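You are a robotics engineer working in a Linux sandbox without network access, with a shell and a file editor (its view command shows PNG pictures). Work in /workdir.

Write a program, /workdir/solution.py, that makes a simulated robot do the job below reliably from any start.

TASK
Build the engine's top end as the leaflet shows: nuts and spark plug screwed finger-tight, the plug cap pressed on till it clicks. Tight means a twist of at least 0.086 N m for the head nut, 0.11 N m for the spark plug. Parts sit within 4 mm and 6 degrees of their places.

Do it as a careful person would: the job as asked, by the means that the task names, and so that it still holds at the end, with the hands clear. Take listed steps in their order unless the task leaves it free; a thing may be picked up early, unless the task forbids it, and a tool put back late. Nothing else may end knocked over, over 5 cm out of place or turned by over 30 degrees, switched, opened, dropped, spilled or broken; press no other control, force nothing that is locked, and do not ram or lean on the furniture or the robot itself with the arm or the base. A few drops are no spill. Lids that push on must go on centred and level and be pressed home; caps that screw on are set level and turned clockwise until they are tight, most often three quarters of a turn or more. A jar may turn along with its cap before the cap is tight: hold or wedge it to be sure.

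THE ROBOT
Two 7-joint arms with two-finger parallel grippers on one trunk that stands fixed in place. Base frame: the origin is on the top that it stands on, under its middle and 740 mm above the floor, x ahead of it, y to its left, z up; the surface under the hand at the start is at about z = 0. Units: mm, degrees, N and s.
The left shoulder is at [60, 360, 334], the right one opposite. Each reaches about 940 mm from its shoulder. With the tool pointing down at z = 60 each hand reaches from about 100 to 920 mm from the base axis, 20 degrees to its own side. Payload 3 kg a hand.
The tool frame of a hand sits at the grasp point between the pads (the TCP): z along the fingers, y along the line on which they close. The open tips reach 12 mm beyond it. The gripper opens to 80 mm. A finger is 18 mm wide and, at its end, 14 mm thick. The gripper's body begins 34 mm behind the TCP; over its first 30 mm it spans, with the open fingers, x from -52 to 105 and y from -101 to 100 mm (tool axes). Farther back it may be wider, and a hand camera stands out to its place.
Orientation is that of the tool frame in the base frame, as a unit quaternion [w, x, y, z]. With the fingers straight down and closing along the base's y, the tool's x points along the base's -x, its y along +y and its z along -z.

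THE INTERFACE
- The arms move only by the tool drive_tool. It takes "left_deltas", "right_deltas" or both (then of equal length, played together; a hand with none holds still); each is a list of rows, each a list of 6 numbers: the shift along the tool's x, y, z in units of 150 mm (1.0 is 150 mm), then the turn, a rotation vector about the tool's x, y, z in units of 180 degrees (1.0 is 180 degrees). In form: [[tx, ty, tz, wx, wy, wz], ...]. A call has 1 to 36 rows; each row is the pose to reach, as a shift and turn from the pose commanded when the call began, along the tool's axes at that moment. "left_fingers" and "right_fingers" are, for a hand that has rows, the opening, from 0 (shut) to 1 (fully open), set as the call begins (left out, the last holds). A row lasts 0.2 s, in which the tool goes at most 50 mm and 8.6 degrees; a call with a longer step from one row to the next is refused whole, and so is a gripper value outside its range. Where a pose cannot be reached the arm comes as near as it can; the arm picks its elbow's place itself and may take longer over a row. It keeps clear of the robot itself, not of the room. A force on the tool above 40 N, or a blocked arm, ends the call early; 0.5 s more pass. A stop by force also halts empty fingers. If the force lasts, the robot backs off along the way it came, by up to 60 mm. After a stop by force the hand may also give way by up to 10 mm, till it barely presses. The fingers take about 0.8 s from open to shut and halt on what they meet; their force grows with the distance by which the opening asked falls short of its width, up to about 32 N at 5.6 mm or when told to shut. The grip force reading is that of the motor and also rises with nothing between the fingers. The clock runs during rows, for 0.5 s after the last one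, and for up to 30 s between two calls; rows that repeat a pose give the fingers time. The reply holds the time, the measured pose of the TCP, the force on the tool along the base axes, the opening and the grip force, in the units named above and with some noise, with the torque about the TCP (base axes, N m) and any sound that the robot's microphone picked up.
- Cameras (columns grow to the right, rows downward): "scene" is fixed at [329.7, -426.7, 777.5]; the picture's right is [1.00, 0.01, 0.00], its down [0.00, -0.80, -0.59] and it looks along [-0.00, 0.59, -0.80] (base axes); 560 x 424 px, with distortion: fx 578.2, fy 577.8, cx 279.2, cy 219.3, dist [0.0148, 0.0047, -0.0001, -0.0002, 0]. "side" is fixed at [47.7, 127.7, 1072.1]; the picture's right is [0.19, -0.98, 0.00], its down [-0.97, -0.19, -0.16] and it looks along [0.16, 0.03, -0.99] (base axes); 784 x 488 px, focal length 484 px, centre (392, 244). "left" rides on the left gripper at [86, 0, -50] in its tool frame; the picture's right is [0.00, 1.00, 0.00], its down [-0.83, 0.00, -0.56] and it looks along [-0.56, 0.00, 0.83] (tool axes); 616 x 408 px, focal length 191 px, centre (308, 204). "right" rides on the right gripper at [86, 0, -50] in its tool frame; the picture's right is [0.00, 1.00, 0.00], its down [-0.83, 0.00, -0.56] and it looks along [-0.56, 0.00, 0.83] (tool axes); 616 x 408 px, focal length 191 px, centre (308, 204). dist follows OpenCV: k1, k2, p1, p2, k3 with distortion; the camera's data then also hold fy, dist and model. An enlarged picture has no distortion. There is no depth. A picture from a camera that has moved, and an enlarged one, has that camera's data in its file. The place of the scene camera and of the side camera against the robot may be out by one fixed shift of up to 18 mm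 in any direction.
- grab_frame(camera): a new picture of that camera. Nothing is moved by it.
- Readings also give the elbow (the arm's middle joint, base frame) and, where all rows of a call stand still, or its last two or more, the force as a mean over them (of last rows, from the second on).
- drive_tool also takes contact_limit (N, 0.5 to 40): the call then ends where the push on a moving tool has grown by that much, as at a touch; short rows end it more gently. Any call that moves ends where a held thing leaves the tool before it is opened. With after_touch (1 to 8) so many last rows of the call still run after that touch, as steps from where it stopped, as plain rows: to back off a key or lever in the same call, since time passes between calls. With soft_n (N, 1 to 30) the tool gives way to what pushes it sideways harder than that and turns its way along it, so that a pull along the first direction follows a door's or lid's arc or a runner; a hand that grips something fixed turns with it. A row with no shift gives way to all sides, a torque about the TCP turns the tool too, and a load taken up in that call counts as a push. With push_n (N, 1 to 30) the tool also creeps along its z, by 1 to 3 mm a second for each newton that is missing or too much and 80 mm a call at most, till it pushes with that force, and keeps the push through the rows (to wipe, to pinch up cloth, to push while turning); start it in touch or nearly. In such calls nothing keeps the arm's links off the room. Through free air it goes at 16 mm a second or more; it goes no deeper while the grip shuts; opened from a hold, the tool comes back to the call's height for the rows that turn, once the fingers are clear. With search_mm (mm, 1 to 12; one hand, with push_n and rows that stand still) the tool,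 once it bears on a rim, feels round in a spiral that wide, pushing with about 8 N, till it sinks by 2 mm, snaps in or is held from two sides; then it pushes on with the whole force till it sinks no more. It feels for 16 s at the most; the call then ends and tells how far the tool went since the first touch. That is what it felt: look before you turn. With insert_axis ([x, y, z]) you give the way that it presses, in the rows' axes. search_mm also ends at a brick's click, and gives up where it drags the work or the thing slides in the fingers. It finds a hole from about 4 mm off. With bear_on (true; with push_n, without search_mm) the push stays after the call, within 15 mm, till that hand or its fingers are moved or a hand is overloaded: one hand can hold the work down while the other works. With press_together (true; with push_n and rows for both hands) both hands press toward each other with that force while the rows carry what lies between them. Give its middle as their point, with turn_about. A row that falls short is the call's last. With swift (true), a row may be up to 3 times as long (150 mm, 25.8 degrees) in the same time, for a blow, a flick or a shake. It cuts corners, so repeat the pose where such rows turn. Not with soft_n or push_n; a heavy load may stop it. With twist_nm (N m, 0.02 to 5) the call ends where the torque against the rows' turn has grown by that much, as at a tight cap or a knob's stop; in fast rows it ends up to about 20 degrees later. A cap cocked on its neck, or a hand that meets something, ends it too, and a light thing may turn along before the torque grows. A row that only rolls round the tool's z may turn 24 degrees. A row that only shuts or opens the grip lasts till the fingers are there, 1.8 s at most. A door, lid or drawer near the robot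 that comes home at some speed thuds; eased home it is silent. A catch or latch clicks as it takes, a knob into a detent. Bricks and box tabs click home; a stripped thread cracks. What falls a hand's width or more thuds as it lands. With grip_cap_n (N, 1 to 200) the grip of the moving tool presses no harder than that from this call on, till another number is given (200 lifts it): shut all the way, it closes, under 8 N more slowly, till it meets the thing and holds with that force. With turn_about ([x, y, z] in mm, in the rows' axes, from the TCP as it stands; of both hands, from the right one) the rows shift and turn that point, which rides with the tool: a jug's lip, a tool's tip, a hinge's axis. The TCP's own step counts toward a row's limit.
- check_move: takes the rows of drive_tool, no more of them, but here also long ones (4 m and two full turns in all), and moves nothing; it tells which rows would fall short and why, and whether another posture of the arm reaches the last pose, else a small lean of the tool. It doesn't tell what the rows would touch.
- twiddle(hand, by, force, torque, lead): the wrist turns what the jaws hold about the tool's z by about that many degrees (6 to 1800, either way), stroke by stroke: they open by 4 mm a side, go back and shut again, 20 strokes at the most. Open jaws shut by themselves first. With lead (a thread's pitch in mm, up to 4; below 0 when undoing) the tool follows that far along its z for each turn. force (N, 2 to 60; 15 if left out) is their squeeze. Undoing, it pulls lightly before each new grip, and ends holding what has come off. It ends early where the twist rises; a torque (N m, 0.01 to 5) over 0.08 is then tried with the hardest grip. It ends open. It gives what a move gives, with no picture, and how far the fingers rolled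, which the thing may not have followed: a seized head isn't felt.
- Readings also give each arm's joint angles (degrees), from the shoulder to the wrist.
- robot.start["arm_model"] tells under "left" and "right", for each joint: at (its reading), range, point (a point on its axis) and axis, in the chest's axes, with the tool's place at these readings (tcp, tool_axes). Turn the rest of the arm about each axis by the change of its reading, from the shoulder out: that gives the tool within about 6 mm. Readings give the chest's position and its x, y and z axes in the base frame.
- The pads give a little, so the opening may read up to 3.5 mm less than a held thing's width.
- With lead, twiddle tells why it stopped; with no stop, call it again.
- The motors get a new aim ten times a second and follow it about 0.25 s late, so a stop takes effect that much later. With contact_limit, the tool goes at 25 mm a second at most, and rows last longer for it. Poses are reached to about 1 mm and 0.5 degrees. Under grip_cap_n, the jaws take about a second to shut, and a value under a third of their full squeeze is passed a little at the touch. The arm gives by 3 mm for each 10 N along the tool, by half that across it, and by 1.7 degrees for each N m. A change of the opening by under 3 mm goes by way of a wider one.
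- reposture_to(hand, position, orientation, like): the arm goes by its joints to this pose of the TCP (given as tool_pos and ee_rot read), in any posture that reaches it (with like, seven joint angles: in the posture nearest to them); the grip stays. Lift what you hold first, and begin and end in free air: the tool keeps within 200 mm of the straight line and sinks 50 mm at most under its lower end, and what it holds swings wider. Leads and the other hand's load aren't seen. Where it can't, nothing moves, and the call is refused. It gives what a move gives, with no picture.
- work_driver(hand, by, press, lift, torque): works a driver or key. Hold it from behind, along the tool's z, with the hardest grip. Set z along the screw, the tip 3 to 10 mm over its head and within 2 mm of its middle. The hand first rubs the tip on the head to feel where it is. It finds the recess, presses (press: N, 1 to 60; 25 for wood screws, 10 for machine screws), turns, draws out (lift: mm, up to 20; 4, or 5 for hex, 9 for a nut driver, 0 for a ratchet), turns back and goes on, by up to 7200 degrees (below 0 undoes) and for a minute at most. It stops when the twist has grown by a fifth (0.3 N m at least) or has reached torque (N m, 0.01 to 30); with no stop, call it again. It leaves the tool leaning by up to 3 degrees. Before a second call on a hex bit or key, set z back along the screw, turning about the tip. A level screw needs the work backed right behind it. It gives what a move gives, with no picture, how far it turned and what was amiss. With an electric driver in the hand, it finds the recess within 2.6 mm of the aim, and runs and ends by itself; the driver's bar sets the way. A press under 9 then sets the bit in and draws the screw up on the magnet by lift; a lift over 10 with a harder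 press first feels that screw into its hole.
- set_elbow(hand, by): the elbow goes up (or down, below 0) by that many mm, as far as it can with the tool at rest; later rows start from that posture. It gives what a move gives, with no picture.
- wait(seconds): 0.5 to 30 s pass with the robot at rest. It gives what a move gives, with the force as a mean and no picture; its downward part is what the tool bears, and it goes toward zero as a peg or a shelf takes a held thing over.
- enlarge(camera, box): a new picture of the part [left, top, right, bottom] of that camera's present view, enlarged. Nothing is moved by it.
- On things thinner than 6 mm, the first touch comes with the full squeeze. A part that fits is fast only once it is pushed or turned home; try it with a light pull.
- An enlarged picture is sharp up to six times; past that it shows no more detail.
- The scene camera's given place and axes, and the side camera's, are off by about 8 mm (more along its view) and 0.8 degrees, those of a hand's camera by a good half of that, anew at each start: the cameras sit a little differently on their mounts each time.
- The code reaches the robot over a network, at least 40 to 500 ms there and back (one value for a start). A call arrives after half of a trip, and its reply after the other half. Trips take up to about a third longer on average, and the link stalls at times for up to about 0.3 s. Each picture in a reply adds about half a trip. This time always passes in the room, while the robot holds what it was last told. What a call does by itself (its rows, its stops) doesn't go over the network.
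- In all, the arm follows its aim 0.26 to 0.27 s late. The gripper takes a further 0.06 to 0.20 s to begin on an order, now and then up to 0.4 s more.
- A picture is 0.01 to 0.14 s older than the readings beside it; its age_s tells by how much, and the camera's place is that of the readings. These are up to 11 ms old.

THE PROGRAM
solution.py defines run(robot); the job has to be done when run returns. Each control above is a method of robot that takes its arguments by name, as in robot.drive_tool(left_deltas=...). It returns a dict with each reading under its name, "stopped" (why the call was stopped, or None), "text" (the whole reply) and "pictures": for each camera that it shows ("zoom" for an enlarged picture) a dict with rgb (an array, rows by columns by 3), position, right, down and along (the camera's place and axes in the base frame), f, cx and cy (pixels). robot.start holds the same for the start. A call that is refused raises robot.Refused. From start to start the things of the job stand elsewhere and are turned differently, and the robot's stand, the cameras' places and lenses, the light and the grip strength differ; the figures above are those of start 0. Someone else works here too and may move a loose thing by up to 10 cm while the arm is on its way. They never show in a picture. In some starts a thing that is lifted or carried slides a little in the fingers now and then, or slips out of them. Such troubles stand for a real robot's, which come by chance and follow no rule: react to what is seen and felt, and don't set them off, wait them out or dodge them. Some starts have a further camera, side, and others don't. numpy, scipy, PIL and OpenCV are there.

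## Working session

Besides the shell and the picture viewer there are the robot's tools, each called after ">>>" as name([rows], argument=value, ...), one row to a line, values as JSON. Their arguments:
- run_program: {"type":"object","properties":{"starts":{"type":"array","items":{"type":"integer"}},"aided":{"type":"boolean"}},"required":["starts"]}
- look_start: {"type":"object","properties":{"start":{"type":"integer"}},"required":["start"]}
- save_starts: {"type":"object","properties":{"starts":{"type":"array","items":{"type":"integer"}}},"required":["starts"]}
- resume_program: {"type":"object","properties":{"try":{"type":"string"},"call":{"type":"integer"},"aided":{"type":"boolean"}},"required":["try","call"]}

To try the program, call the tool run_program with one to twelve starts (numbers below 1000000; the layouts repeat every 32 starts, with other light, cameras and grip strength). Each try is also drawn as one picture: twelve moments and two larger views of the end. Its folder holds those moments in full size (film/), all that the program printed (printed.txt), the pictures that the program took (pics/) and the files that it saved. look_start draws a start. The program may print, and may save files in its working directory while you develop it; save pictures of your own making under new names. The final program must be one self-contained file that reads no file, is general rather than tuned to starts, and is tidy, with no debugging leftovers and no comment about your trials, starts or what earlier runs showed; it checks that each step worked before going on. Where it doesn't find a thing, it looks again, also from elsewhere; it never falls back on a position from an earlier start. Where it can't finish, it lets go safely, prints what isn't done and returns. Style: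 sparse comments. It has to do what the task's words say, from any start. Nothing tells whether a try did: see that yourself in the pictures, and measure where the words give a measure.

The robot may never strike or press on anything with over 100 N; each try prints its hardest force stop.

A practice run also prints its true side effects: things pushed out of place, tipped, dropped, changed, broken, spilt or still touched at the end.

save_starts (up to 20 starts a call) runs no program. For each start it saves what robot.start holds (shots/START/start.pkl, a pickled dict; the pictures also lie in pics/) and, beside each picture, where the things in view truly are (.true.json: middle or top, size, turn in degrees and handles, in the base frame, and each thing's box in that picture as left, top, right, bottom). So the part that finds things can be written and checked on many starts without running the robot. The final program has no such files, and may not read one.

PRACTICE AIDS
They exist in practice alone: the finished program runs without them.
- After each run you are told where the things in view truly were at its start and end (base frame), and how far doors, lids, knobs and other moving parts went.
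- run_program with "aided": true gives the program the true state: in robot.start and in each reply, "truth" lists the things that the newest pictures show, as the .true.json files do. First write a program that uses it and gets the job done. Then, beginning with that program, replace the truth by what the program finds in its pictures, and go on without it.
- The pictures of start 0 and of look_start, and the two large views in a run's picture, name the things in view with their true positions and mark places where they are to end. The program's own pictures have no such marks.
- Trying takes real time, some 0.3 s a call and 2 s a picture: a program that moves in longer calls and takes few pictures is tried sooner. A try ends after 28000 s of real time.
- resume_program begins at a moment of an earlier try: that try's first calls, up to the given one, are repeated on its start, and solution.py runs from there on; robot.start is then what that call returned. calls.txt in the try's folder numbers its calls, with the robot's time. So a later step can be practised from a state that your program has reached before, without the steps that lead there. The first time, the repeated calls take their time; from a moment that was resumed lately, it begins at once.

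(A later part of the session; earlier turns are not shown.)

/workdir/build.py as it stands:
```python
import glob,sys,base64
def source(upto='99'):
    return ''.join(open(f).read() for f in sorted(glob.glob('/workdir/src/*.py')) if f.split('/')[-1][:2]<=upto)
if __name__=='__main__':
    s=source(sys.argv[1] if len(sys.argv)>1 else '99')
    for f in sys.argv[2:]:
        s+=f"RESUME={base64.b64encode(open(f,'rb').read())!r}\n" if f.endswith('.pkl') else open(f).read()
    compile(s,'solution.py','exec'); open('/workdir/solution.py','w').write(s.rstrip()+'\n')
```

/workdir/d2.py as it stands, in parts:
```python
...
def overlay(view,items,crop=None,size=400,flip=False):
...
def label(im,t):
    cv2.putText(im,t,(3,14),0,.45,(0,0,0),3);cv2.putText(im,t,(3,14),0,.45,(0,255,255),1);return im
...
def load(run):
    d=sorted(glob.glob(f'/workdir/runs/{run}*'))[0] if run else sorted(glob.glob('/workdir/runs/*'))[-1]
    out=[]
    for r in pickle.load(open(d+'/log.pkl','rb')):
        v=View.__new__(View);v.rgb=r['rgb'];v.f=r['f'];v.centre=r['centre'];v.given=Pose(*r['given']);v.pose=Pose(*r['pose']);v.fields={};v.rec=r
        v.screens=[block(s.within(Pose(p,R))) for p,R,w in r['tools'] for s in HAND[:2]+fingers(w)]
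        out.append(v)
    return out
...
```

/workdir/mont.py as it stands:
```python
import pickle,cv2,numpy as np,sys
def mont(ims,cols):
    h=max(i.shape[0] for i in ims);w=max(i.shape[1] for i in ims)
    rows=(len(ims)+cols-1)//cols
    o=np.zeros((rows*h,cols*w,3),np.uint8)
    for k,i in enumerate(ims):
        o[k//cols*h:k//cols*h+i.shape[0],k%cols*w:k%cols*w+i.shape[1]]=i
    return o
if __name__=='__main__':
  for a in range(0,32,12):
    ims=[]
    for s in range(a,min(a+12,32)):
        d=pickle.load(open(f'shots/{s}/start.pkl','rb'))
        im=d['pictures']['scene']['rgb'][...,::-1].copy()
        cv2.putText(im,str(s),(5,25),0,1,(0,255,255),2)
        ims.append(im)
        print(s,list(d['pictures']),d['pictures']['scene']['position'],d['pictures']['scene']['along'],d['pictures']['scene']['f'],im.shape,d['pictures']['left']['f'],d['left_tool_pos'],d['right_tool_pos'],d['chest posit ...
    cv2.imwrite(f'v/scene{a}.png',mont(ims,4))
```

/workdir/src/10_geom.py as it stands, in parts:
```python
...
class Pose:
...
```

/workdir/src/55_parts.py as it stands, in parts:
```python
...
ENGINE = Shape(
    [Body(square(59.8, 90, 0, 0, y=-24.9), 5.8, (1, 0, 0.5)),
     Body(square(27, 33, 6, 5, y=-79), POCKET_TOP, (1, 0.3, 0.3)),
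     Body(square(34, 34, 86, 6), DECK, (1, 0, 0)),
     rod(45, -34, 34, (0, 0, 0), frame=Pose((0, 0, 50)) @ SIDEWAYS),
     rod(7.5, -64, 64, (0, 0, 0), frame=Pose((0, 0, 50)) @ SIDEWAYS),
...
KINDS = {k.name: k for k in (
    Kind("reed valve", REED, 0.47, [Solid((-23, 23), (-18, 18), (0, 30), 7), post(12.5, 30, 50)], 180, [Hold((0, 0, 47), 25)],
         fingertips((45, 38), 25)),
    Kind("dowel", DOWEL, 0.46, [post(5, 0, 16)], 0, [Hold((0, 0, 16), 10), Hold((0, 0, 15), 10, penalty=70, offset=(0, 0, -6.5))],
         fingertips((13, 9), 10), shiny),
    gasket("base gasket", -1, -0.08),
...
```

```bash
cd /workdir; cut -c1-230 runs/026_start103/log.txt
```

```text
[32 56s p10] ready ['left', 'right'] [320.12 154.87  -0.55] -0.20
[56 88s p13] leaflet 0.56
[56 88s p13] survey [('head', 91.0, 184.0, 11.0, 0, 1.11), ('base gasket', -76.0, 245.0, 19.0, 0, 1.09), ('barrel', -162.0, -6.0, 33.0, 0, 1.05), ('head gasket', -76.0, 145.0, 19.0, 0, 1.0), ('plug cap', -146.0, -364.0, 25.0, 0, 1
[56 88s p13] checkpoint 0
[56 88s p13] ===== reed valve real 727 cpu 67
[56 88s p13] take reed valve right 0.00 [ 0.  0. 47.] 39 [-173.11 -272.75   -0.  ] 0.00
[62 103s p14] confirm reed valve [0.91 0.91] [0.86 0.12 0.13]
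[65 108s p15] confirm reed valve [0.89] [ 0.1  -0.12  0.32]
[67 112s p15] gripped 24.10 [-0.3  0.2  0.2] [-0.45  0.14 46.91]
[72 122s p15] REFUSED reposture_to was refused: it found no way there; nothing moved {'position': array([271.52, 193.11, 356.14]), 'like': array([114.7 ,  -4.64, -52.06, 129.89, -97.84,   5.57,  26.87])} right [(array([ -0.7, -50.
[79 137s p16] in hand [ 0.47  0.49 -0.32] [ 0.28 -0.39 -2.83] 1.12 24.00
[79 137s p16] host [-0.03  0.24  0.21] 0.69 [0. 0. 0.]
[86 148s p16] caught 0 24.13 [ 0.39  0.45 -5.3 ] [-0.47  0.56  4.29]
[96 161s p16] caught 6 21.73 [ 2.07 -0.11 -7.7 ] [ 0.43 -1.04  4.49]
[135 215s p16] not fed 22.03
[137 216s p17] in hand [ 6.31  0.31 -1.6 ] [-1.07  8.81 -8.62] 1.08 22.90
[137 216s p17] host [0.09 0.41 0.38] 0.72 [0. 0. 0.]
[149 237s p17] fed 0 1.18 [  0.1   0.7 -28.4] [-0.77 -2.64  6.29]
[158 255s p18] inspect reed valve [-0.05 -0.14  0.04] [0.5 0.5 0. ] 2.04 [2.04 2.04 1.99 1.48 1.03 0.9  0.88 0.77 0.59 0.36 0.22 0.17]
[158 255s p18]   sits [0.62 0.29 0.  ] 0.46
[158 255s p18] truth []
[158 255s p18] checkpoint 1
[158 255s p18] ===== dowel real 983 cpu 79
[158 255s p18] take dowel right 20.00 [ 0.   -0.   16.45] 24 [101.34  21.76  -0.04] 0.00
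[166 274s p19] confirm dowel [1.18 1.18] [-0.78 -0.91 -0.02]
[169 279s p20] confirm dowel [1.32] [0.01 0.17 0.22]
[171 283s p20] gripped 8.90 [ 0.7 -1.2  1.4] [ 5.9  -0.02 15.73]
[179 297s p21] in hand [-0.1  -0.02 -0.6 ] [-0.03  1.8   0.  ] 1.21 8.90
[179 297s p21] host [ 0.44 -0.19  0.1 ] 0.54 [0. 0. 0.]
[202 334s p21] fed 0 0.11 [  0.95  -0.74 -47.9 ] [-0.02 -0.59  1.13]
[209 349s p22] inspect dowel [ 0.19 -0.03  0.06] [ 0.  0. 69.] 2.59 [0.97 1.95 1.33 0.23 0.2  0.25 0.27 0.13 0.06 0.05 0.05 0.04]
[209 349s p22] regrip dowel right [ 0.  0. 16.] 162.00
[215 361s p22] gripped 6.70 [-0.3 -0.2  0.9] [-0.18  0.37 15.81]
[219 367s p22] caught 0 5.50 [0. 0. 0.] [-1.06  1.1   6.02]
[258 418s p22] not fed 5.40
[258 418s p22] TROUBLE the dowel goes no farther
[266 434s p23] inspect dowel [ 0.05 -0.29  0.15] [ 0.  0. 68.] 3.50 [0.6  1.41 1.34 0.59 0.45 0.41 0.67 0.61 0.43 0.19 0.12 0.09]
[266 434s p23] regrip dowel right [ 0.  0. 16.] 161.00
[272 447s p23] gripped 6.90 [ 1.1 -0.1  0.1] [-0.65 -0.41 16.31]
[275 451s p23] caught 0 5.50 [ 0.04 -0.02  0.  ] [-1.03 -0.27  5.95]
[312 499s p23] not fed 5.50
[312 499s p23] TROUBLE the dowel goes no farther
[320 515s p24] inspect dowel [0.29 0.02 0.11] [0. 0. 0.] 1.80 [0.87 1.8  1.33 0.22 0.16 0.19 0.21 0.11 0.05 0.05 0.05 0.03]
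[320 515s p24] truth []
[320 515s p24] checkpoint 2
[320 515s p24] ===== dowel real 1324 cpu 84
[320 515s p24] take dowel right 10.00 [ 0.  0. 16.] 24 [94.05 -6.92 -0.  ] 0.00
[329 534s p25] confirm dowel [1.05 1.05] [-0.97 -0.73 -0.01]
[332 539s p26] confirm dowel [1.25] [-0.02  0.07 -0.  ]
[334 543s p26] gripped 9.20 [ 0.3  0.5 -0.6] [ 3.04 -0.04 15.68]
[343 558s p27] in hand [-0.51  0.05 -0.49] [0.1  0.47 0.  ] 1.16 9.20
[343 558s p27] host [-0.06 -0.17  0.03] 0.59 [0. 0. 0.]
[363 589s p27] fed 0 -0.39 [  0.67  -0.57 -47.6 ] [1.6  0.76 0.24]
[370 604s p28] inspect dowel [-0.1   0.14  0.  ] [-0.  0. 66.] 3.43 [1.31 2.54 1.92 0.57 0.27 0.23 0.21 0.15 0.12 0.16 0.11 0.1 ]
[370 604s p28] regrip dowel right [ 0.  0. 16.] 159.00
[376 616s p28] gripped 7.00 [-0.2 -3.5  0.8] [ 0.02  0.25 16.01]
[378 619s p28] caught 0 5.50 [-0.01  0.03 -0.  ] [-1.06 -2.41  6.98]
[414 666s p28] not fed 5.40
[414 666s p28] TROUBLE the dowel goes no farther
[420 678s p29] inspect dowel [0.11 0.12 0.04] [-0.  0. 66.] 3.65 [1.84 3.27 2.47 0.62 0.38 0.67 0.56 0.34 0.16 0.31 0.43 0.32]
[420 678s p29] regrip dowel right [ 0.  0. 16.] 159.00
[426 693s p29] gripped 6.70 [ 1.1 -3.1  0.3] [ 0.38  0.28 15.61]
[428 695s p29] caught 0 5.50 [-0.01  0.03 -0.  ] [-0.71 -2.64  5.5 ]
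[466 744s p29] not fed 5.40
[466 744s p29] TROUBLE the dowel goes no farther
[473 758s p30] inspect dowel [-0.07 -0.04  0.01] [-0.  0. 69.] 4.06 [0.64 1.98 3.17 1.88 0.25 0.36 0.88 0.7  0.27 0.06 0.09 0.19]
[473 758s p30] truth []
[473 758s p30] checkpoint 3
[473 758s p30] ===== base gasket real 1619 cpu 87
[473 758s p30] take base gasket left 10.00 [-28.   0.   9.] 77 [-75.78 245.28  17.98] 0.00
[476 765s p30] REFUSED reposture_to was refused: it found no way there; nothing moved {'position': array([607.22, 165.01, 723.77]), 'like': array([ -8.03, -21.68,  21.53, 110.6 ,  70.38,  29.09,   5.68])} left [(array([-65.5, -55.
[483 780s p31] confirm base gasket [0.88 0.88] [-0.11 -0.54  0.72]
[486 786s p32] confirm base gasket [0.94] [0.08 0.02 0.  ]
[488 790s p32] gripped 62.50 [0.7 0.2 0.5] [28.94 -0.92  3.64]
[494 800s p32] REFUSED reposture_to was refused: it found no way there; nothing moved {'position': array([452.95, 247.58, 179.91]), 'like': array([-15.07, -12.14,  32.98, 159.25,  83.46,  25.08, -63.25])} left [(array([-47.5,  14.
[501 820s p33] in hand [ 0.51  0.02 -0.1 ] [-0.35  0.02 -0.66] 0.94 62.50
[501 820s p33] host [ 0.22 -0.42 -0.06] 0.54 [0. 0. 0.]
[513 840s p33] fed 0 -0.54 [ -0.2   0.2 -39.6] [-0.61 -0.27  0.21]
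[520 856s p34] inspect base gasket [0.1  0.32 0.16] [ 0.  0. -1.] 2.00 [2. 2. 2. 2. 2. 2. 2. 2. 2. 2. 2. 2.]
[520 856s p34] truth []
[520 856s p34] checkpoint 4
[520 856s p34] ===== barrel real 1748 cpu 90
[520 856s p34] take barrel right 0.01 [-0. -0. 68.] 80 [-161.63   -5.82    0.02] 0.01
[529 879s p35] confirm barrel [0.89 0.89] [ 0.6  -0.58  0.57]
[532 884s p36] confirm barrel [0.9] [-0.16  0.13  0.39]
[534 888s p36] gripped 66.00 [ 0.2 -1.1  0.1] [ 1.51  0.79 68.27]
[535 891s p36] NOTE drive_tool stopped in row 5 (right hand): the held thing left the tool; the commanded pose is now the measured one ['stopped in row 5 (right hand): the held thing left the tool; the commanded pose is now the me
[535 891s p36] TROUBLE the barrel slipped out of the fingers
[543 909s p37] inspect barrel [ 0.01 -0.22  0.07] [ 1. -1. 64.] 0.32 [ 0.   -0.02 -0.02 -0.03 -0.03 -0.07 -0.09 -0.07 -0.05 -0.07 -0.1  -0.11]
[545 914s p38] inspect barrel [-0.22  0.01  0.1 ] [-1.   0.5 48. ] 0.35 [-0.11 -0.13 -0.15 -0.18 -0.23 -0.28 -0.29 -0.27 -0.25 -0.25 -0.25 -0.24]
[545 914s p38] search barrel [-161.71   -7.21   46.08]
[556 932s p39] searched [(-170.0, -16.0, 33.0, 0, 0.84)] cpu 99
[556 932s p39] take barrel right 0.00 [-0.  0. 68.] 80 [-170.07  -15.86    0.12] 0.00
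[566 962s p40] confirm barrel [0.89 0.89] [-0.96 -0.57  0.55]
[569 968s p41] confirm barrel [0.92] [ 0.11 -0.06  0.23]
[571 972s p41] gripped 65.70 [-1.8 -3.   4.8] [ 0.16  0.37 67.86]
[582 992s p42] in hand [-0.92 -0.48  0.  ] [ 0.37 -1.07  0.37] 1.02 65.70
[582 992s p42] host [ 0.16 -0.17  0.04] 0.70 [0. 0. 0.]
[597 1025s p42] caught 0 3.15 [  -0.37   -0.34 -101.3 ] [ 0.06 -1.79  8.12]
[641 1082s p42] not fed 3.05
[646 1088s p42] caught 0 2.95 [-0.46 -0.22 -0.7 ] [ 0.36 -2.69  7.82]
[688 1143s p42] not fed 2.95
[695 1153s p42] caught 0 3.45 [-1.45  0.4  -2.1 ] [-0.34 -0.29 12.12]
[739 1210s p42] not fed 3.35
[747 1220s p42] caught 0 3.05 [-0.32 -0.02 -0.7 ] [-1.14  1.11 13.12]
[785 1269s p42] not fed 2.85
[785 1269s p42] TROUBLE the barrel does not go in
[793 1286s p43] inspect barrel [ 0.35 -0.    0.1 ] [-0.   0.5  0. ] 1.17 [1.14 1.17 1.12 1.   0.66 0.42 0.32 0.3  0.29 0.27 0.15 0.11]
[793 1286s p43]   sits [ 0.01  0.26 -0.  ] 2.36
[793 1286s p43] truth []
[793 1286s p43] checkpoint 5
[793 1286s p43] ===== head gasket real 2986 cpu 107
[793 1286s p43] take head gasket right 0.00 [-28.   0.   9.] 77 [-75.89 145.22  17.84] 0.00
[798 1299s p44] confirm head gasket [0.74 0.74] [-0.5  -0.78  0.9 ]
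[801 1304s p45] confirm head gasket [0.88] [ 0.2  -0.03  0.62]
[803 1308s p45] gripped 62.30 [-0.3  0.3  0.3] [28.31  0.09  9.64]
[810 1320s p46] in hand [ 0.26  0.23 -0.05] [-0.11  0.35  0.07] 0.93 62.30
[810 1320s p46] host [ 0.15 -0.15 -0.03] 0.51 [0. 0. 0.]
[822 1339s p46] fed 0 0.10 [ -0.37   1.08 -34.22] [0.32 0.12 0.12]
[826 1346s p47] inspect head gasket [ 0.13 -0.22  0.07] [ 0.  0. 12.] 2.00 [0. 0. 0. 0. 0. 0. 0. 0. 0. 0. 0. 0.]
[826 1346s p47] truth []
[826 1346s p47] checkpoint 6
[826 1346s p47] ===== head real 3054 cpu 109
[826 1346s p47] take head right 0.01 [ 0.  0. 17.] 80 [ 90.89 183.81  -0.94] 0.01
[832 1362s p48] confirm head [0.92 0.92] [-0.26  0.46  0.94]
[835 1367s p49] confirm head [1.] [-0.49 -0.16  0.63]
[837 1371s p49] gripped 65.80 [ 0.5 -0.2  2. ] [-0.52 -0.14 17.63]
[845 1386s p50] in hand [ 0.02  0.7  -0.72] [-0.19  0.22  0.19] 1.06 65.70
[845 1386s p50] host [-0.25 -0.08 -0.02] 0.76 [0. 0. 0.]
[859 1409s p50] fed 0 0.70 [ -0.15   1.45 -36.6 ] [-0.29 -1.03  8.5 ]
[865 1417s p51] inspect head [-0.32  0.06 -0.07] [-0.5 -0.   0. ] 1.90 [1.88 1.9  1.85 1.69 1.39 1.09 0.86 0.71 0.66 0.64 0.63 0.6 ]
[865 1417s p51]   sits [-0.39 -0.16 -0.  ] 0.17
[865 1417s p51] truth []
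[865 1417s p51] checkpoint 7
[865 1417s p51] ===== nut real 3182 cpu 111
[865 1417s p51] take nut right 0.00 [ 0.  0. 17.] 27 [ -65.86 -164.74   -0.37] 0.00
[869 1426s p52] confirm nut [1. 1.] [1.04 1.06 0.  ]
[872 1432s p53] confirm nut [1.08] [-0.09 -0.04  0.27]
[874 1435s p53] gripped 12.50 [-0.3 -0.6  0.4] [ 0.   -0.26 17.45]
[881 1447s p54] in hand [ 0.11 -0.19 -0.76] [ 0.02  1.56 -0.71] 1.19 12.50
[881 1447s p54] host [0.34 0.67 0.19] 0.59 [ -0.39  -0.16 169.  ]
[890 1460s p54] fed 0 0.32 [ 0.28 -1.17 -7.1 ] [ 0.26 -2.01  4.62]
[891 1527s p54] twiddle 1110.00  [-22.46  22.41 196.82] [ 0.4 -0.3  0.1] [ 51.2  15.3  15.8 117.6  -7.1  47.9 102.5] [37.1]
[892 1605s p54] twiddle 1032.00 the twist at the wrist rose to the torque asked for [-22.07  23.   193.82] [-0.1  0.   0.2] [ 40.9  16.7  26.6 117.6 -11.5  47.7  22.4] [60.]
[895 1611s p55] inspect nut [-0.47  0.27  0.31] [-0.5 -0.  -1. ] 1.77 [1.77 1.7  1.72 1.41 1.03 0.78 0.49 0.29 0.21 0.18 0.17]
[895 1611s p55]   sits [ 0.25 -0.35 -0.  ] -38.68
[895 1611s p55] truth []
[895 1611s p55] checkpoint 8
[895 1611s p55] ===== nut real 3463 cpu 113
[895 1611s p55] take nut right 0.00 [ 0.  0. 17.] 27 [-193.2  -105.74   -0.36] 0.00
[902 1625s p56] confirm nut [1.01 1.01] [ 0.19 -0.1   0.  ]
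[905 1630s p57] confirm nut [1.06] [ 0.04 -0.02  0.08]
[907 1634s p57] gripped 12.70 [0.9 0.  0.8] [ 0.75 -0.09 16.52]
[918 1654s p58] in hand [ 0.1   0.38 -0.7 ] [-0.08  1.33 -1.06] 1.21 12.70
[918 1654s p58] host [-0.38  0.31  0.42] 0.61 [ -0.39  -0.16 169.  ]
[927 1666s p58] fed 0 0.17 [ 0.2  0.1 -6.2] [-0.16 -2.39  4.76]
[928 1728s p58] twiddle 1120.00  [ 22.95 -21.59 195.4 ] [-0.3 -0.1  1.3] [ 50.5  12.2   9.6 122.   -1.3  46.1 102. ] [37.49]
[929 1802s p58] twiddle 1031.00 the twist at the wrist rose to the torque asked for [ 22.72 -23.22 191.5 ] [-0.3 -0.3  0.7] [ 35.7  13.7  24.8 121.9  -6.9  46.2  17.3] [60.]
[934 1812s p59] inspect nut [0.03 0.26 0.09] [-0.5  0.5 -1. ] 1.58 [ 1.58  1.57  1.55  1.31  0.98  0.68  0.29 -0.05  0.01  0.07  0.1 ]
[934 1812s p59]   sits [ 0.12  0.03 -0.  ] -43.45
[934 1812s p59] truth []
[934 1812s p59] checkpoint 9
[934 1812s p59] ===== nut real 3719 cpu 115
[934 1812s p59] take nut right 0.00 [ 0.  0. 17.] 27 [-140.56  -99.24   -0.46] 0.00
[938 1822s p60] confirm nut [1.02 1.02] [ 1.23  0.89 -0.01]
[941 1828s p61] confirm nut [1.09] [ 0.02 -0.05  0.23]
[943 1832s p61] gripped 12.80 [ 0.2 -0.1  0.4] [ 0.23 -0.22 16.79]
[951 1846s p62] in hand [ 0.49 -0.01 -0.79] [0.03 1.49 0.16] 1.17 12.80
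[951 1846s p62] host [0.23 0.75 0.38] 0.53 [ -0.39  -0.16 169.  ]
[960 1859s p62] fed 0 0.40 [ 0.53 -2.51 -7.6 ] [ 0.28 -1.78  5.02]
[961 1928s p62] twiddle 1110.00  [-22.74 -22.43 196.  ] [-1.3  0.4  0.5] [ 44.6   9.4  20.2 126.4  -5.7  45.2  99.2] [39.88]
[962 2006s p62] twiddle 1031.00 the twist at the wrist rose to the torque asked for [-22.11 -22.61 193.7 ] [ 0.2 -0.3 -0.7] [ 36.2  10.1  28.5 126.8  -7.7  44.2  23.9] [60.]
[967 2015s p63] inspect nut [-0.24  0.1   0.16] [-0.5 -0.5 -1. ] 1.80 [1.8  1.77 1.69 1.26 0.9  0.54 0.15 0.08 0.22 0.36 0.52]
[967 2015s p63]   sits [ 0.37 -0.52 -0.  ] -44.28
[967 2015s p63] truth []
[967 2015s p63] checkpoint 10
[967 2015s p63] ===== nut real 3956 cpu 117
[967 2015s p63] take nut right 0.00 [ 0.  0. 17.] 27 [ -87.43 -298.57   -0.5 ] 0.00
[973 2029s p64] confirm nut [0.98 0.98] [ 0.8  -0.31  0.01]
[976 2034s p65] confirm nut [1.03] [ 0.19  0.05 -0.02]
[978 2038s p65] gripped 12.80 [0.  0.6 0. ] [-0.36  0.8  17.26]
[982 2044s p65] REFUSED reposture_to was refused: it found no way there; nothing moved {'position': array([390.02, 216.39, 242.55]), 'like': array([  25.18,   22.03,   32.19,  115.13,   65.85,   33.11, -107.26])} right [(array([ 1
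[989 2063s p66] in hand [ 0.1  -0.07 -1.08] [ 0.45  0.85 -0.18] 1.19 12.80
[989 2063s p66] host [-0.33  0.44 -0.19] 0.59 [ -0.39  -0.16 169.  ]
[997 2074s p66] fed 0 0.24 [ 1.22  0.85 -6.3 ] [ 0.02 -6.45  4.32]
[998 2139s p66] twiddle 1210.00  [ 23.56  23.34 196.44] [ 0.4 -0.3  0.5] [100.7  23.8 -41.5 111.9  20.4  52.1 118.8] [31.97]
[999 2200s p66] twiddle 900.00  [ 23.42  23.35 193.34] [-1.1 -0.4  0.5] [100.1  23.7 -40.8 112.4  20.6  51.3 118.5] [31.92]
[1000 2223s p66] twiddle 63.00 the twist at the wrist rose to the torque asked for [ 23.39  22.96 192.83] [ 0.3 -1.   0.3] [ 75.7  19.  -14.3 112.7   6.5  49.6  12.1] [60.]
[1005 2232s p67] inspect nut [-0.46  0.62  0.31] [-1.  -0.5 -1. ] 1.84 [1.84 1.81 1.78 1.47 1.06 0.68 0.26 0.04 0.15 0.33 0.41]
[1005 2232s p67]   sits [-0.03 -0.59 -0.  ] 44.77
[1005 2232s p67] truth []
[1005 2232s p67] checkpoint 11
[1005 2232s p67] ===== spark plug real 4233 cpu 120
[1005 2232s p67] take spark plug right 0.00 [ 0.  0. 49.] 26 [  13.44 -142.14    0.02] 0.00
[1010 2246s p68] confirm spark plug [0.86 0.86] [ 1.36 -0.65 -0.02]
[1013 2252s p69] confirm spark plug [0.9] [0.03 0.   0.27]
[1015 2256s p69] gripped 11.60 [-1.   0.3  1. ] [-0.99  0.49 48.59]
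[1022 2267s p70] in hand [-1.28 -0.09 -0.47] [-0.42 -1.47 -0.59] 0.96 11.60
[1022 2267s p70] host [ 0.19  0.46 -0.03] 0.54 [ -0.39  -0.16 169.  ]
[1030 2279s p70] caught 0 5.65 [ 1.02  0.46 -5.7 ] [ 2.79 -0.86  4.49]
[1032 2284s p70] truth []
[1032 2284s p70] Traceback (most recent call last):
  File "solution.py", line 2088, in run
    job.build()
    ~~~~~~~~~^^
  File "solution.py", line 1960, in build
    thing = self.mount(seat)
  File "solution.py", line 2061, in mount
    try: return _mount(self,seat)
                ~~~~~~^^^^^^^^^^^
  File "solution.py", line 1937, in mount
    arm = self.regrip(seat, thing) if thing else self.bring(seat)
                                                 ~~~~~~~~~~^^^^^^
  File "solution.py", line 1801, in bring
    if self.hands.feed(arm, seat, seat.stop, firm * seat.push, free):
       ~~~~~~~~~~~~~~~^^^^^^^^^^^^^^^^^^^^^^^^^^^^^^^^^^^^^^^^^^^^^^
  File "solution.py", line 1604, in feed
    self.lower(arm, bottom - (0 if seat.slides else 3), push, free)
    ~~~~~~~~~~^^^^^^^^^^^^^^^^^^^^^^^^^^^^^^^^^^^^^^^^^^^^^^^^^^^^^
  File "solution.py", line 1573, in lower
    stopped = arm.move(nudged(arm.aim, step, foot), 1.5, **{"contact_limit": push + 1} if far else {})["stopped"]
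              ~~~~~~~~^^^^^^^^^^^^^^^^^^^^^^^^^^^^^^^^^^^^^^^^^^^^^^^^^^^^^^^^^^^^^^^^^^^^^^^^^^^^^^^^
  File "solution.py", line 439, in move
    return self.drive([whole * min(k / n, 1) for k in range(1, n + hold + 1)], **options)
           ~~~~~~~~~~^^^^^^^^^^^^^^^^^^^^^^^^^^^^^^^^^^^^^^^^^^^^^^^^^^^^^^^^^^^^^^^^^^^^
  File "solution.py", line 425, in drive
    reply = self.cell.call("drive_tool", **options)
  File "solution.py", line 2100, in call2
    if time.time()-T0>LIMIT: LIMIT+=200;raise RuntimeError('dev time limit')
                                        ^^^^^^^^^^^^^^^^^^^^^^^^^^^^^^^^^^^^
RuntimeError: dev time limit
```

```bash
cd /workdir; grep "reed" runs/026_start103/trace.txt | cut -d' ' -f1,4- | head -48; cat > v1.py <<'EOF'
from d2 import *
V=load('026_start103')
ims=[]
for k in (15,16,21,41,42,46,69):
    v=V[k];ims.append(label(overlay(v,[(ENGINE if n=='ENGINE' else KINDS[n].shape,Pose(p,R)) for n,p,R in v.rec['items'][:1]]),f"{k} {v.rec['tag']}"))
cv2.imwrite('v/a.png',mont(ims,3))
EOF
python3 v1.py
```

```text
81 lower 1.2 0 [  0.37 -85.42  82.03] -89.7 [ 0.41 -0.89  0.23] [-0.37 -0.74  0.49] [-0.03  0.01 -0.01]
82 lower 1.2 0 [  0.17 -85.22  81.03] -89.7 [ 0.21 -0.69  0.43] [ 0.63 -0.24 -0.11] [-0.03  0.    0.03]
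83 lower 1.2 0 [  0.27 -85.32  79.73] -89.7 [ 0.31 -0.79  0.33] [ 0.03 -0.04 -0.01] [ 0.03 -0.03  0.04]
84 lower 1.2 0 [  0.27 -85.32  78.43] -89.7 [ 0.31 -0.79  0.23] [ 0.63  0.46 -0.21] [-0.01 -0.02 -0.06]
85 lower 1.2 0 [  0.37 -85.12  77.93] -89.7 [ 0.41 -0.59  0.93] [1.13 0.96 2.09] [ 0.01 -0.05 -0.03]
86 lower 1.0 0 [  0.37 -84.72  78.13] -89.7 [ 0.41 -0.19  2.1 ] [-0.47  0.56  4.29] [-0.04  0.04 -0.01]
87 wipe 0.0 0 [  0.37 -84.72  78.13] -89.7 [ 0.58 -0.07  2.34] [-0.47  0.86  5.39] [-0.05  0.01 -0.02]
88 wipe 0.0 0 [  0.62 -85.75  78.03] -89.6 [ 0.56 -0.42  2.11] [-0.57  0.76  5.29] [-0.01  0.06 -0.02]
89 wipe 0.0 0 [  1.72 -85.75  77.73] -89.1 [ 0.82 -0.44  1.71] [-0.97  1.16  5.09] [-0.05  0.03 -0.01]
90 wipe 0.0 0 [  1.92 -85.26  77.53] -88.6 [ 0.54 -0.64  1.48] [-0.17  0.46  3.89] [-0.06  0.03 -0.05]
91 lower 0.5 0 [  1.82 -84.96  77.23] -88.6 [ 0.44 -0.34  1.68] [-0.27  0.46  4.59] [-0.04  0.03 -0.04]
92 wipe 0.0 0 [  1.82 -84.46  77.03] -88.6 [ 0.61 -0.67  1.62] [-0.37  1.56  3.99] [-0.07 -0.01 -0.04]
93 lower 0.5 0 [  1.81 -83.66  76.63] -88.6 [ 0.66 -0.1   1.72] [0.33 1.46 3.99] [-0.04  0.04 -0.05]
94 lower 0.5 0 [  1.83 -83.42  76.63] -88.6 [ 0.66 -0.    2.22] [-0.67  1.76  5.09] [-0.04 -0.02 -0.01]
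95 wipe 0.0 0 [  1.51 -83.91  75.73] -89.1 [ 0.67 -0.28  1.29] [0.73 0.56 3.49] [-0.07  0.   -0.02]
96 lower 0.5 0 [  1.32 -83.53  75.73] -89.1 [0.67 0.02 1.79] [ 0.43 -1.04  4.49] [-0.05  0.02  0.02]
97 wipe 0.0 0 [  1.42 -83.43  75.63] -89.1 [0.64 0.23 1.86] [-0.27  0.26  5.99] [-0.13 -0.01 -0.04]
98 wipe 0.0 0 [  1.7  -83.74  75.83] -89.1 [0.52 0.48 1.73] [-0.57  0.36  2.89] [0.03 0.01 0.01]
99 lower 0.7 0 [  1.57 -83.82  75.83] -89.1 [0.52 0.38 2.43] [-0.37  1.56  5.99] [0.   0.02 0.01]
100 wipe 0.0 0 [  2.37 -84.13  76.03] -88.6 [0.48 0.06 2.3 ] [-1.87  1.06  6.09] [-0.09  0.1  -0.06]
101 wipe 0.0 0 [  2.96 -83.36  75.53] -88.1 [0.6  0.27 1.44] [-0.27 -0.54  4.09] [-0.11  0.03  0.01]
102 wipe 0.0 0 [  2.92 -82.93  75.53] -88.1 [ 0.66 -0.06  1.74] [ 0.23 -0.74  3.79] [-0.08 -0.01 -0.03]
103 lower 0.5 0 [  3.12 -82.73  75.43] -88.1 [0.86 0.14 2.14] [-0.67 -0.84  5.99] [-0.13  0.   -0.02]
104 wipe 0.0 0 [  3.05 -82.54  75.43] -88.4 [ 0.93 -0.04  1.81] [1.93 0.46 5.49] [-0.04 -0.08  0.02]
105 wipe 0.0 0 [  2.95 -82.44  75.43] -88.4 [0.95 0.08 1.65] [1.73 0.66 5.99] [-0.06 -0.07  0.02]
106 wipe 0.0 0 [  2.59 -83.12  75.73] -88.9 [ 0.55 -0.55  1.62] [0.83 1.86 3.49] [ 0.   -0.04  0.02]
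107 lower 0.5 0 [  2.61 -83.21  75.63] -88.9 [ 0.53 -0.73  2.02] [0.13 0.56 6.59] [-0.11 -0.01  0.02]
108 wipe 0.0 0 [  2.21 -83.09  75.73] -89.4 [0.5  0.13 1.59] [1.33 0.06 4.49] [-0.07 -0.08 -0.01]
109 wipe 0.0 0 [  1.67 -83.51  75.93] -89.9 [0.57 0.05 1.96] [1.33 1.46 3.39] [-0.01 -0.04 -0.02]
110 lower 0.5 0 [  1.53 -83.53  75.83] -89.9 [ 0.37 -0.07  2.4 ] [-0.07 -0.54  5.49] [-0.09  0.05  0.  ]
111 wipe 0.0 0 [  1.64 -83.45  75.83] -90.3 [0.86 0.87 2.24] [1.43 1.86 5.09] [ 0.02 -0.04  0.03]
112 wipe 0.0 0 [  1.54 -83.65  75.93] -90.3 [0.24 0.82 2.31] [-1.27  1.66  6.09] [-0.01  0.01  0.  ]
113 wipe 0.0 0 [  1.64 -83.76  75.93] -89.7 [-0.14  0.96  1.94] [-0.27  1.86  4.79] [-0.02  0.05  0.  ]
114 wipe 0.0 0 [  2.72 -84.13  75.83] -88.9 [0.35 0.73 1.91] [-1.07 -0.84  6.79] [-0.11  0.06 -0.01]
115 wipe 0.0 0 [  3.52 -84.73  75.73] -88.3 [ 0.29 -0.13  1.22] [-0.87  0.66  3.89] [ 0.    0.05 -0.03]
116 lower 0.5 0 [  3.69 -84.67  75.73] -88.3 [ 0.39 -0.13  1.72] [-1.47  1.36  4.29] [-0.02  0.   -0.03]
117 wipe 0.0 0 [  3.68 -84.71  75.73] -87.8 [ 0.11 -0.84  1.95] [-0.47 -0.14  5.99] [-0.09  0.03 -0.04]
118 wipe 0.0 0 [  3.74 -84.51  75.73] -87.3 [ 0.18 -0.99  1.62] [-0.07 -0.14  4.99] [ 0.01  0.01 -0.01]
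119 wipe 0.0 0 [  4.39 -83.58  75.73] -87.4 [ 0.88 -0.15  1.63] [-0.87 -1.04  6.19] [-0.15 -0.05  0.01]
120 wipe 0.0 0 [  4.49 -83.37  75.73] -87.9 [ 0.82 -0.61  1.23] [0.33 1.56 3.99] [-0.06  0.01  0.01]
121 lower 0.5 0 [  4.41 -82.82  75.73] -87.9 [ 0.57 -0.15  1.73] [ 0.23 -0.74  4.19] [-0.1  -0.06  0.  ]
122 wipe 0.0 0 [  4.55 -82.54  75.63] -88.5 [ 1.01 -0.21  1.9 ] [-0.07  0.76  5.89] [-0.06  0.    0.01]
123 wipe 0.0 0 [  4.21 -82.61  75.73] -89.0 [ 0.57 -0.29  1.7 ] [1.73 0.26 4.89] [-0.03 -0.08  0.02]
124 wipe 0.0 0 [  3.31 -82.72  75.53] -89.7 [ 0.24 -0.32  1.54] [1.03 0.86 3.39] [-0.05 -0.04  0.03]
125 lower 0.5 0 [  3.17 -82.73  75.54] -89.8 [ 0.24 -0.22  2.08] [-0.37 -0.04  6.69] [-0.1   0.01 -0.05]
126 wipe 0.0 0 [  2.46 -82.6   75.73] -90.4 [ 0.3  -0.12  1.71] [1.43 0.16 2.99] [-0.05 -0.08 -0.01]
127 lower 0.7 0 [  2.37 -82.58  75.73] -90.5 [0.3  0.08 2.38] [-0.27 -0.24  5.69] [-0.09  0.01 -0.01]
128 wipe 0.0 0 [  2.37 -82.44  75.63] -90.9 [0.93 0.29 2.05] [1.03 0.76 5.79] [-0.08 -0.07  0.03]
```

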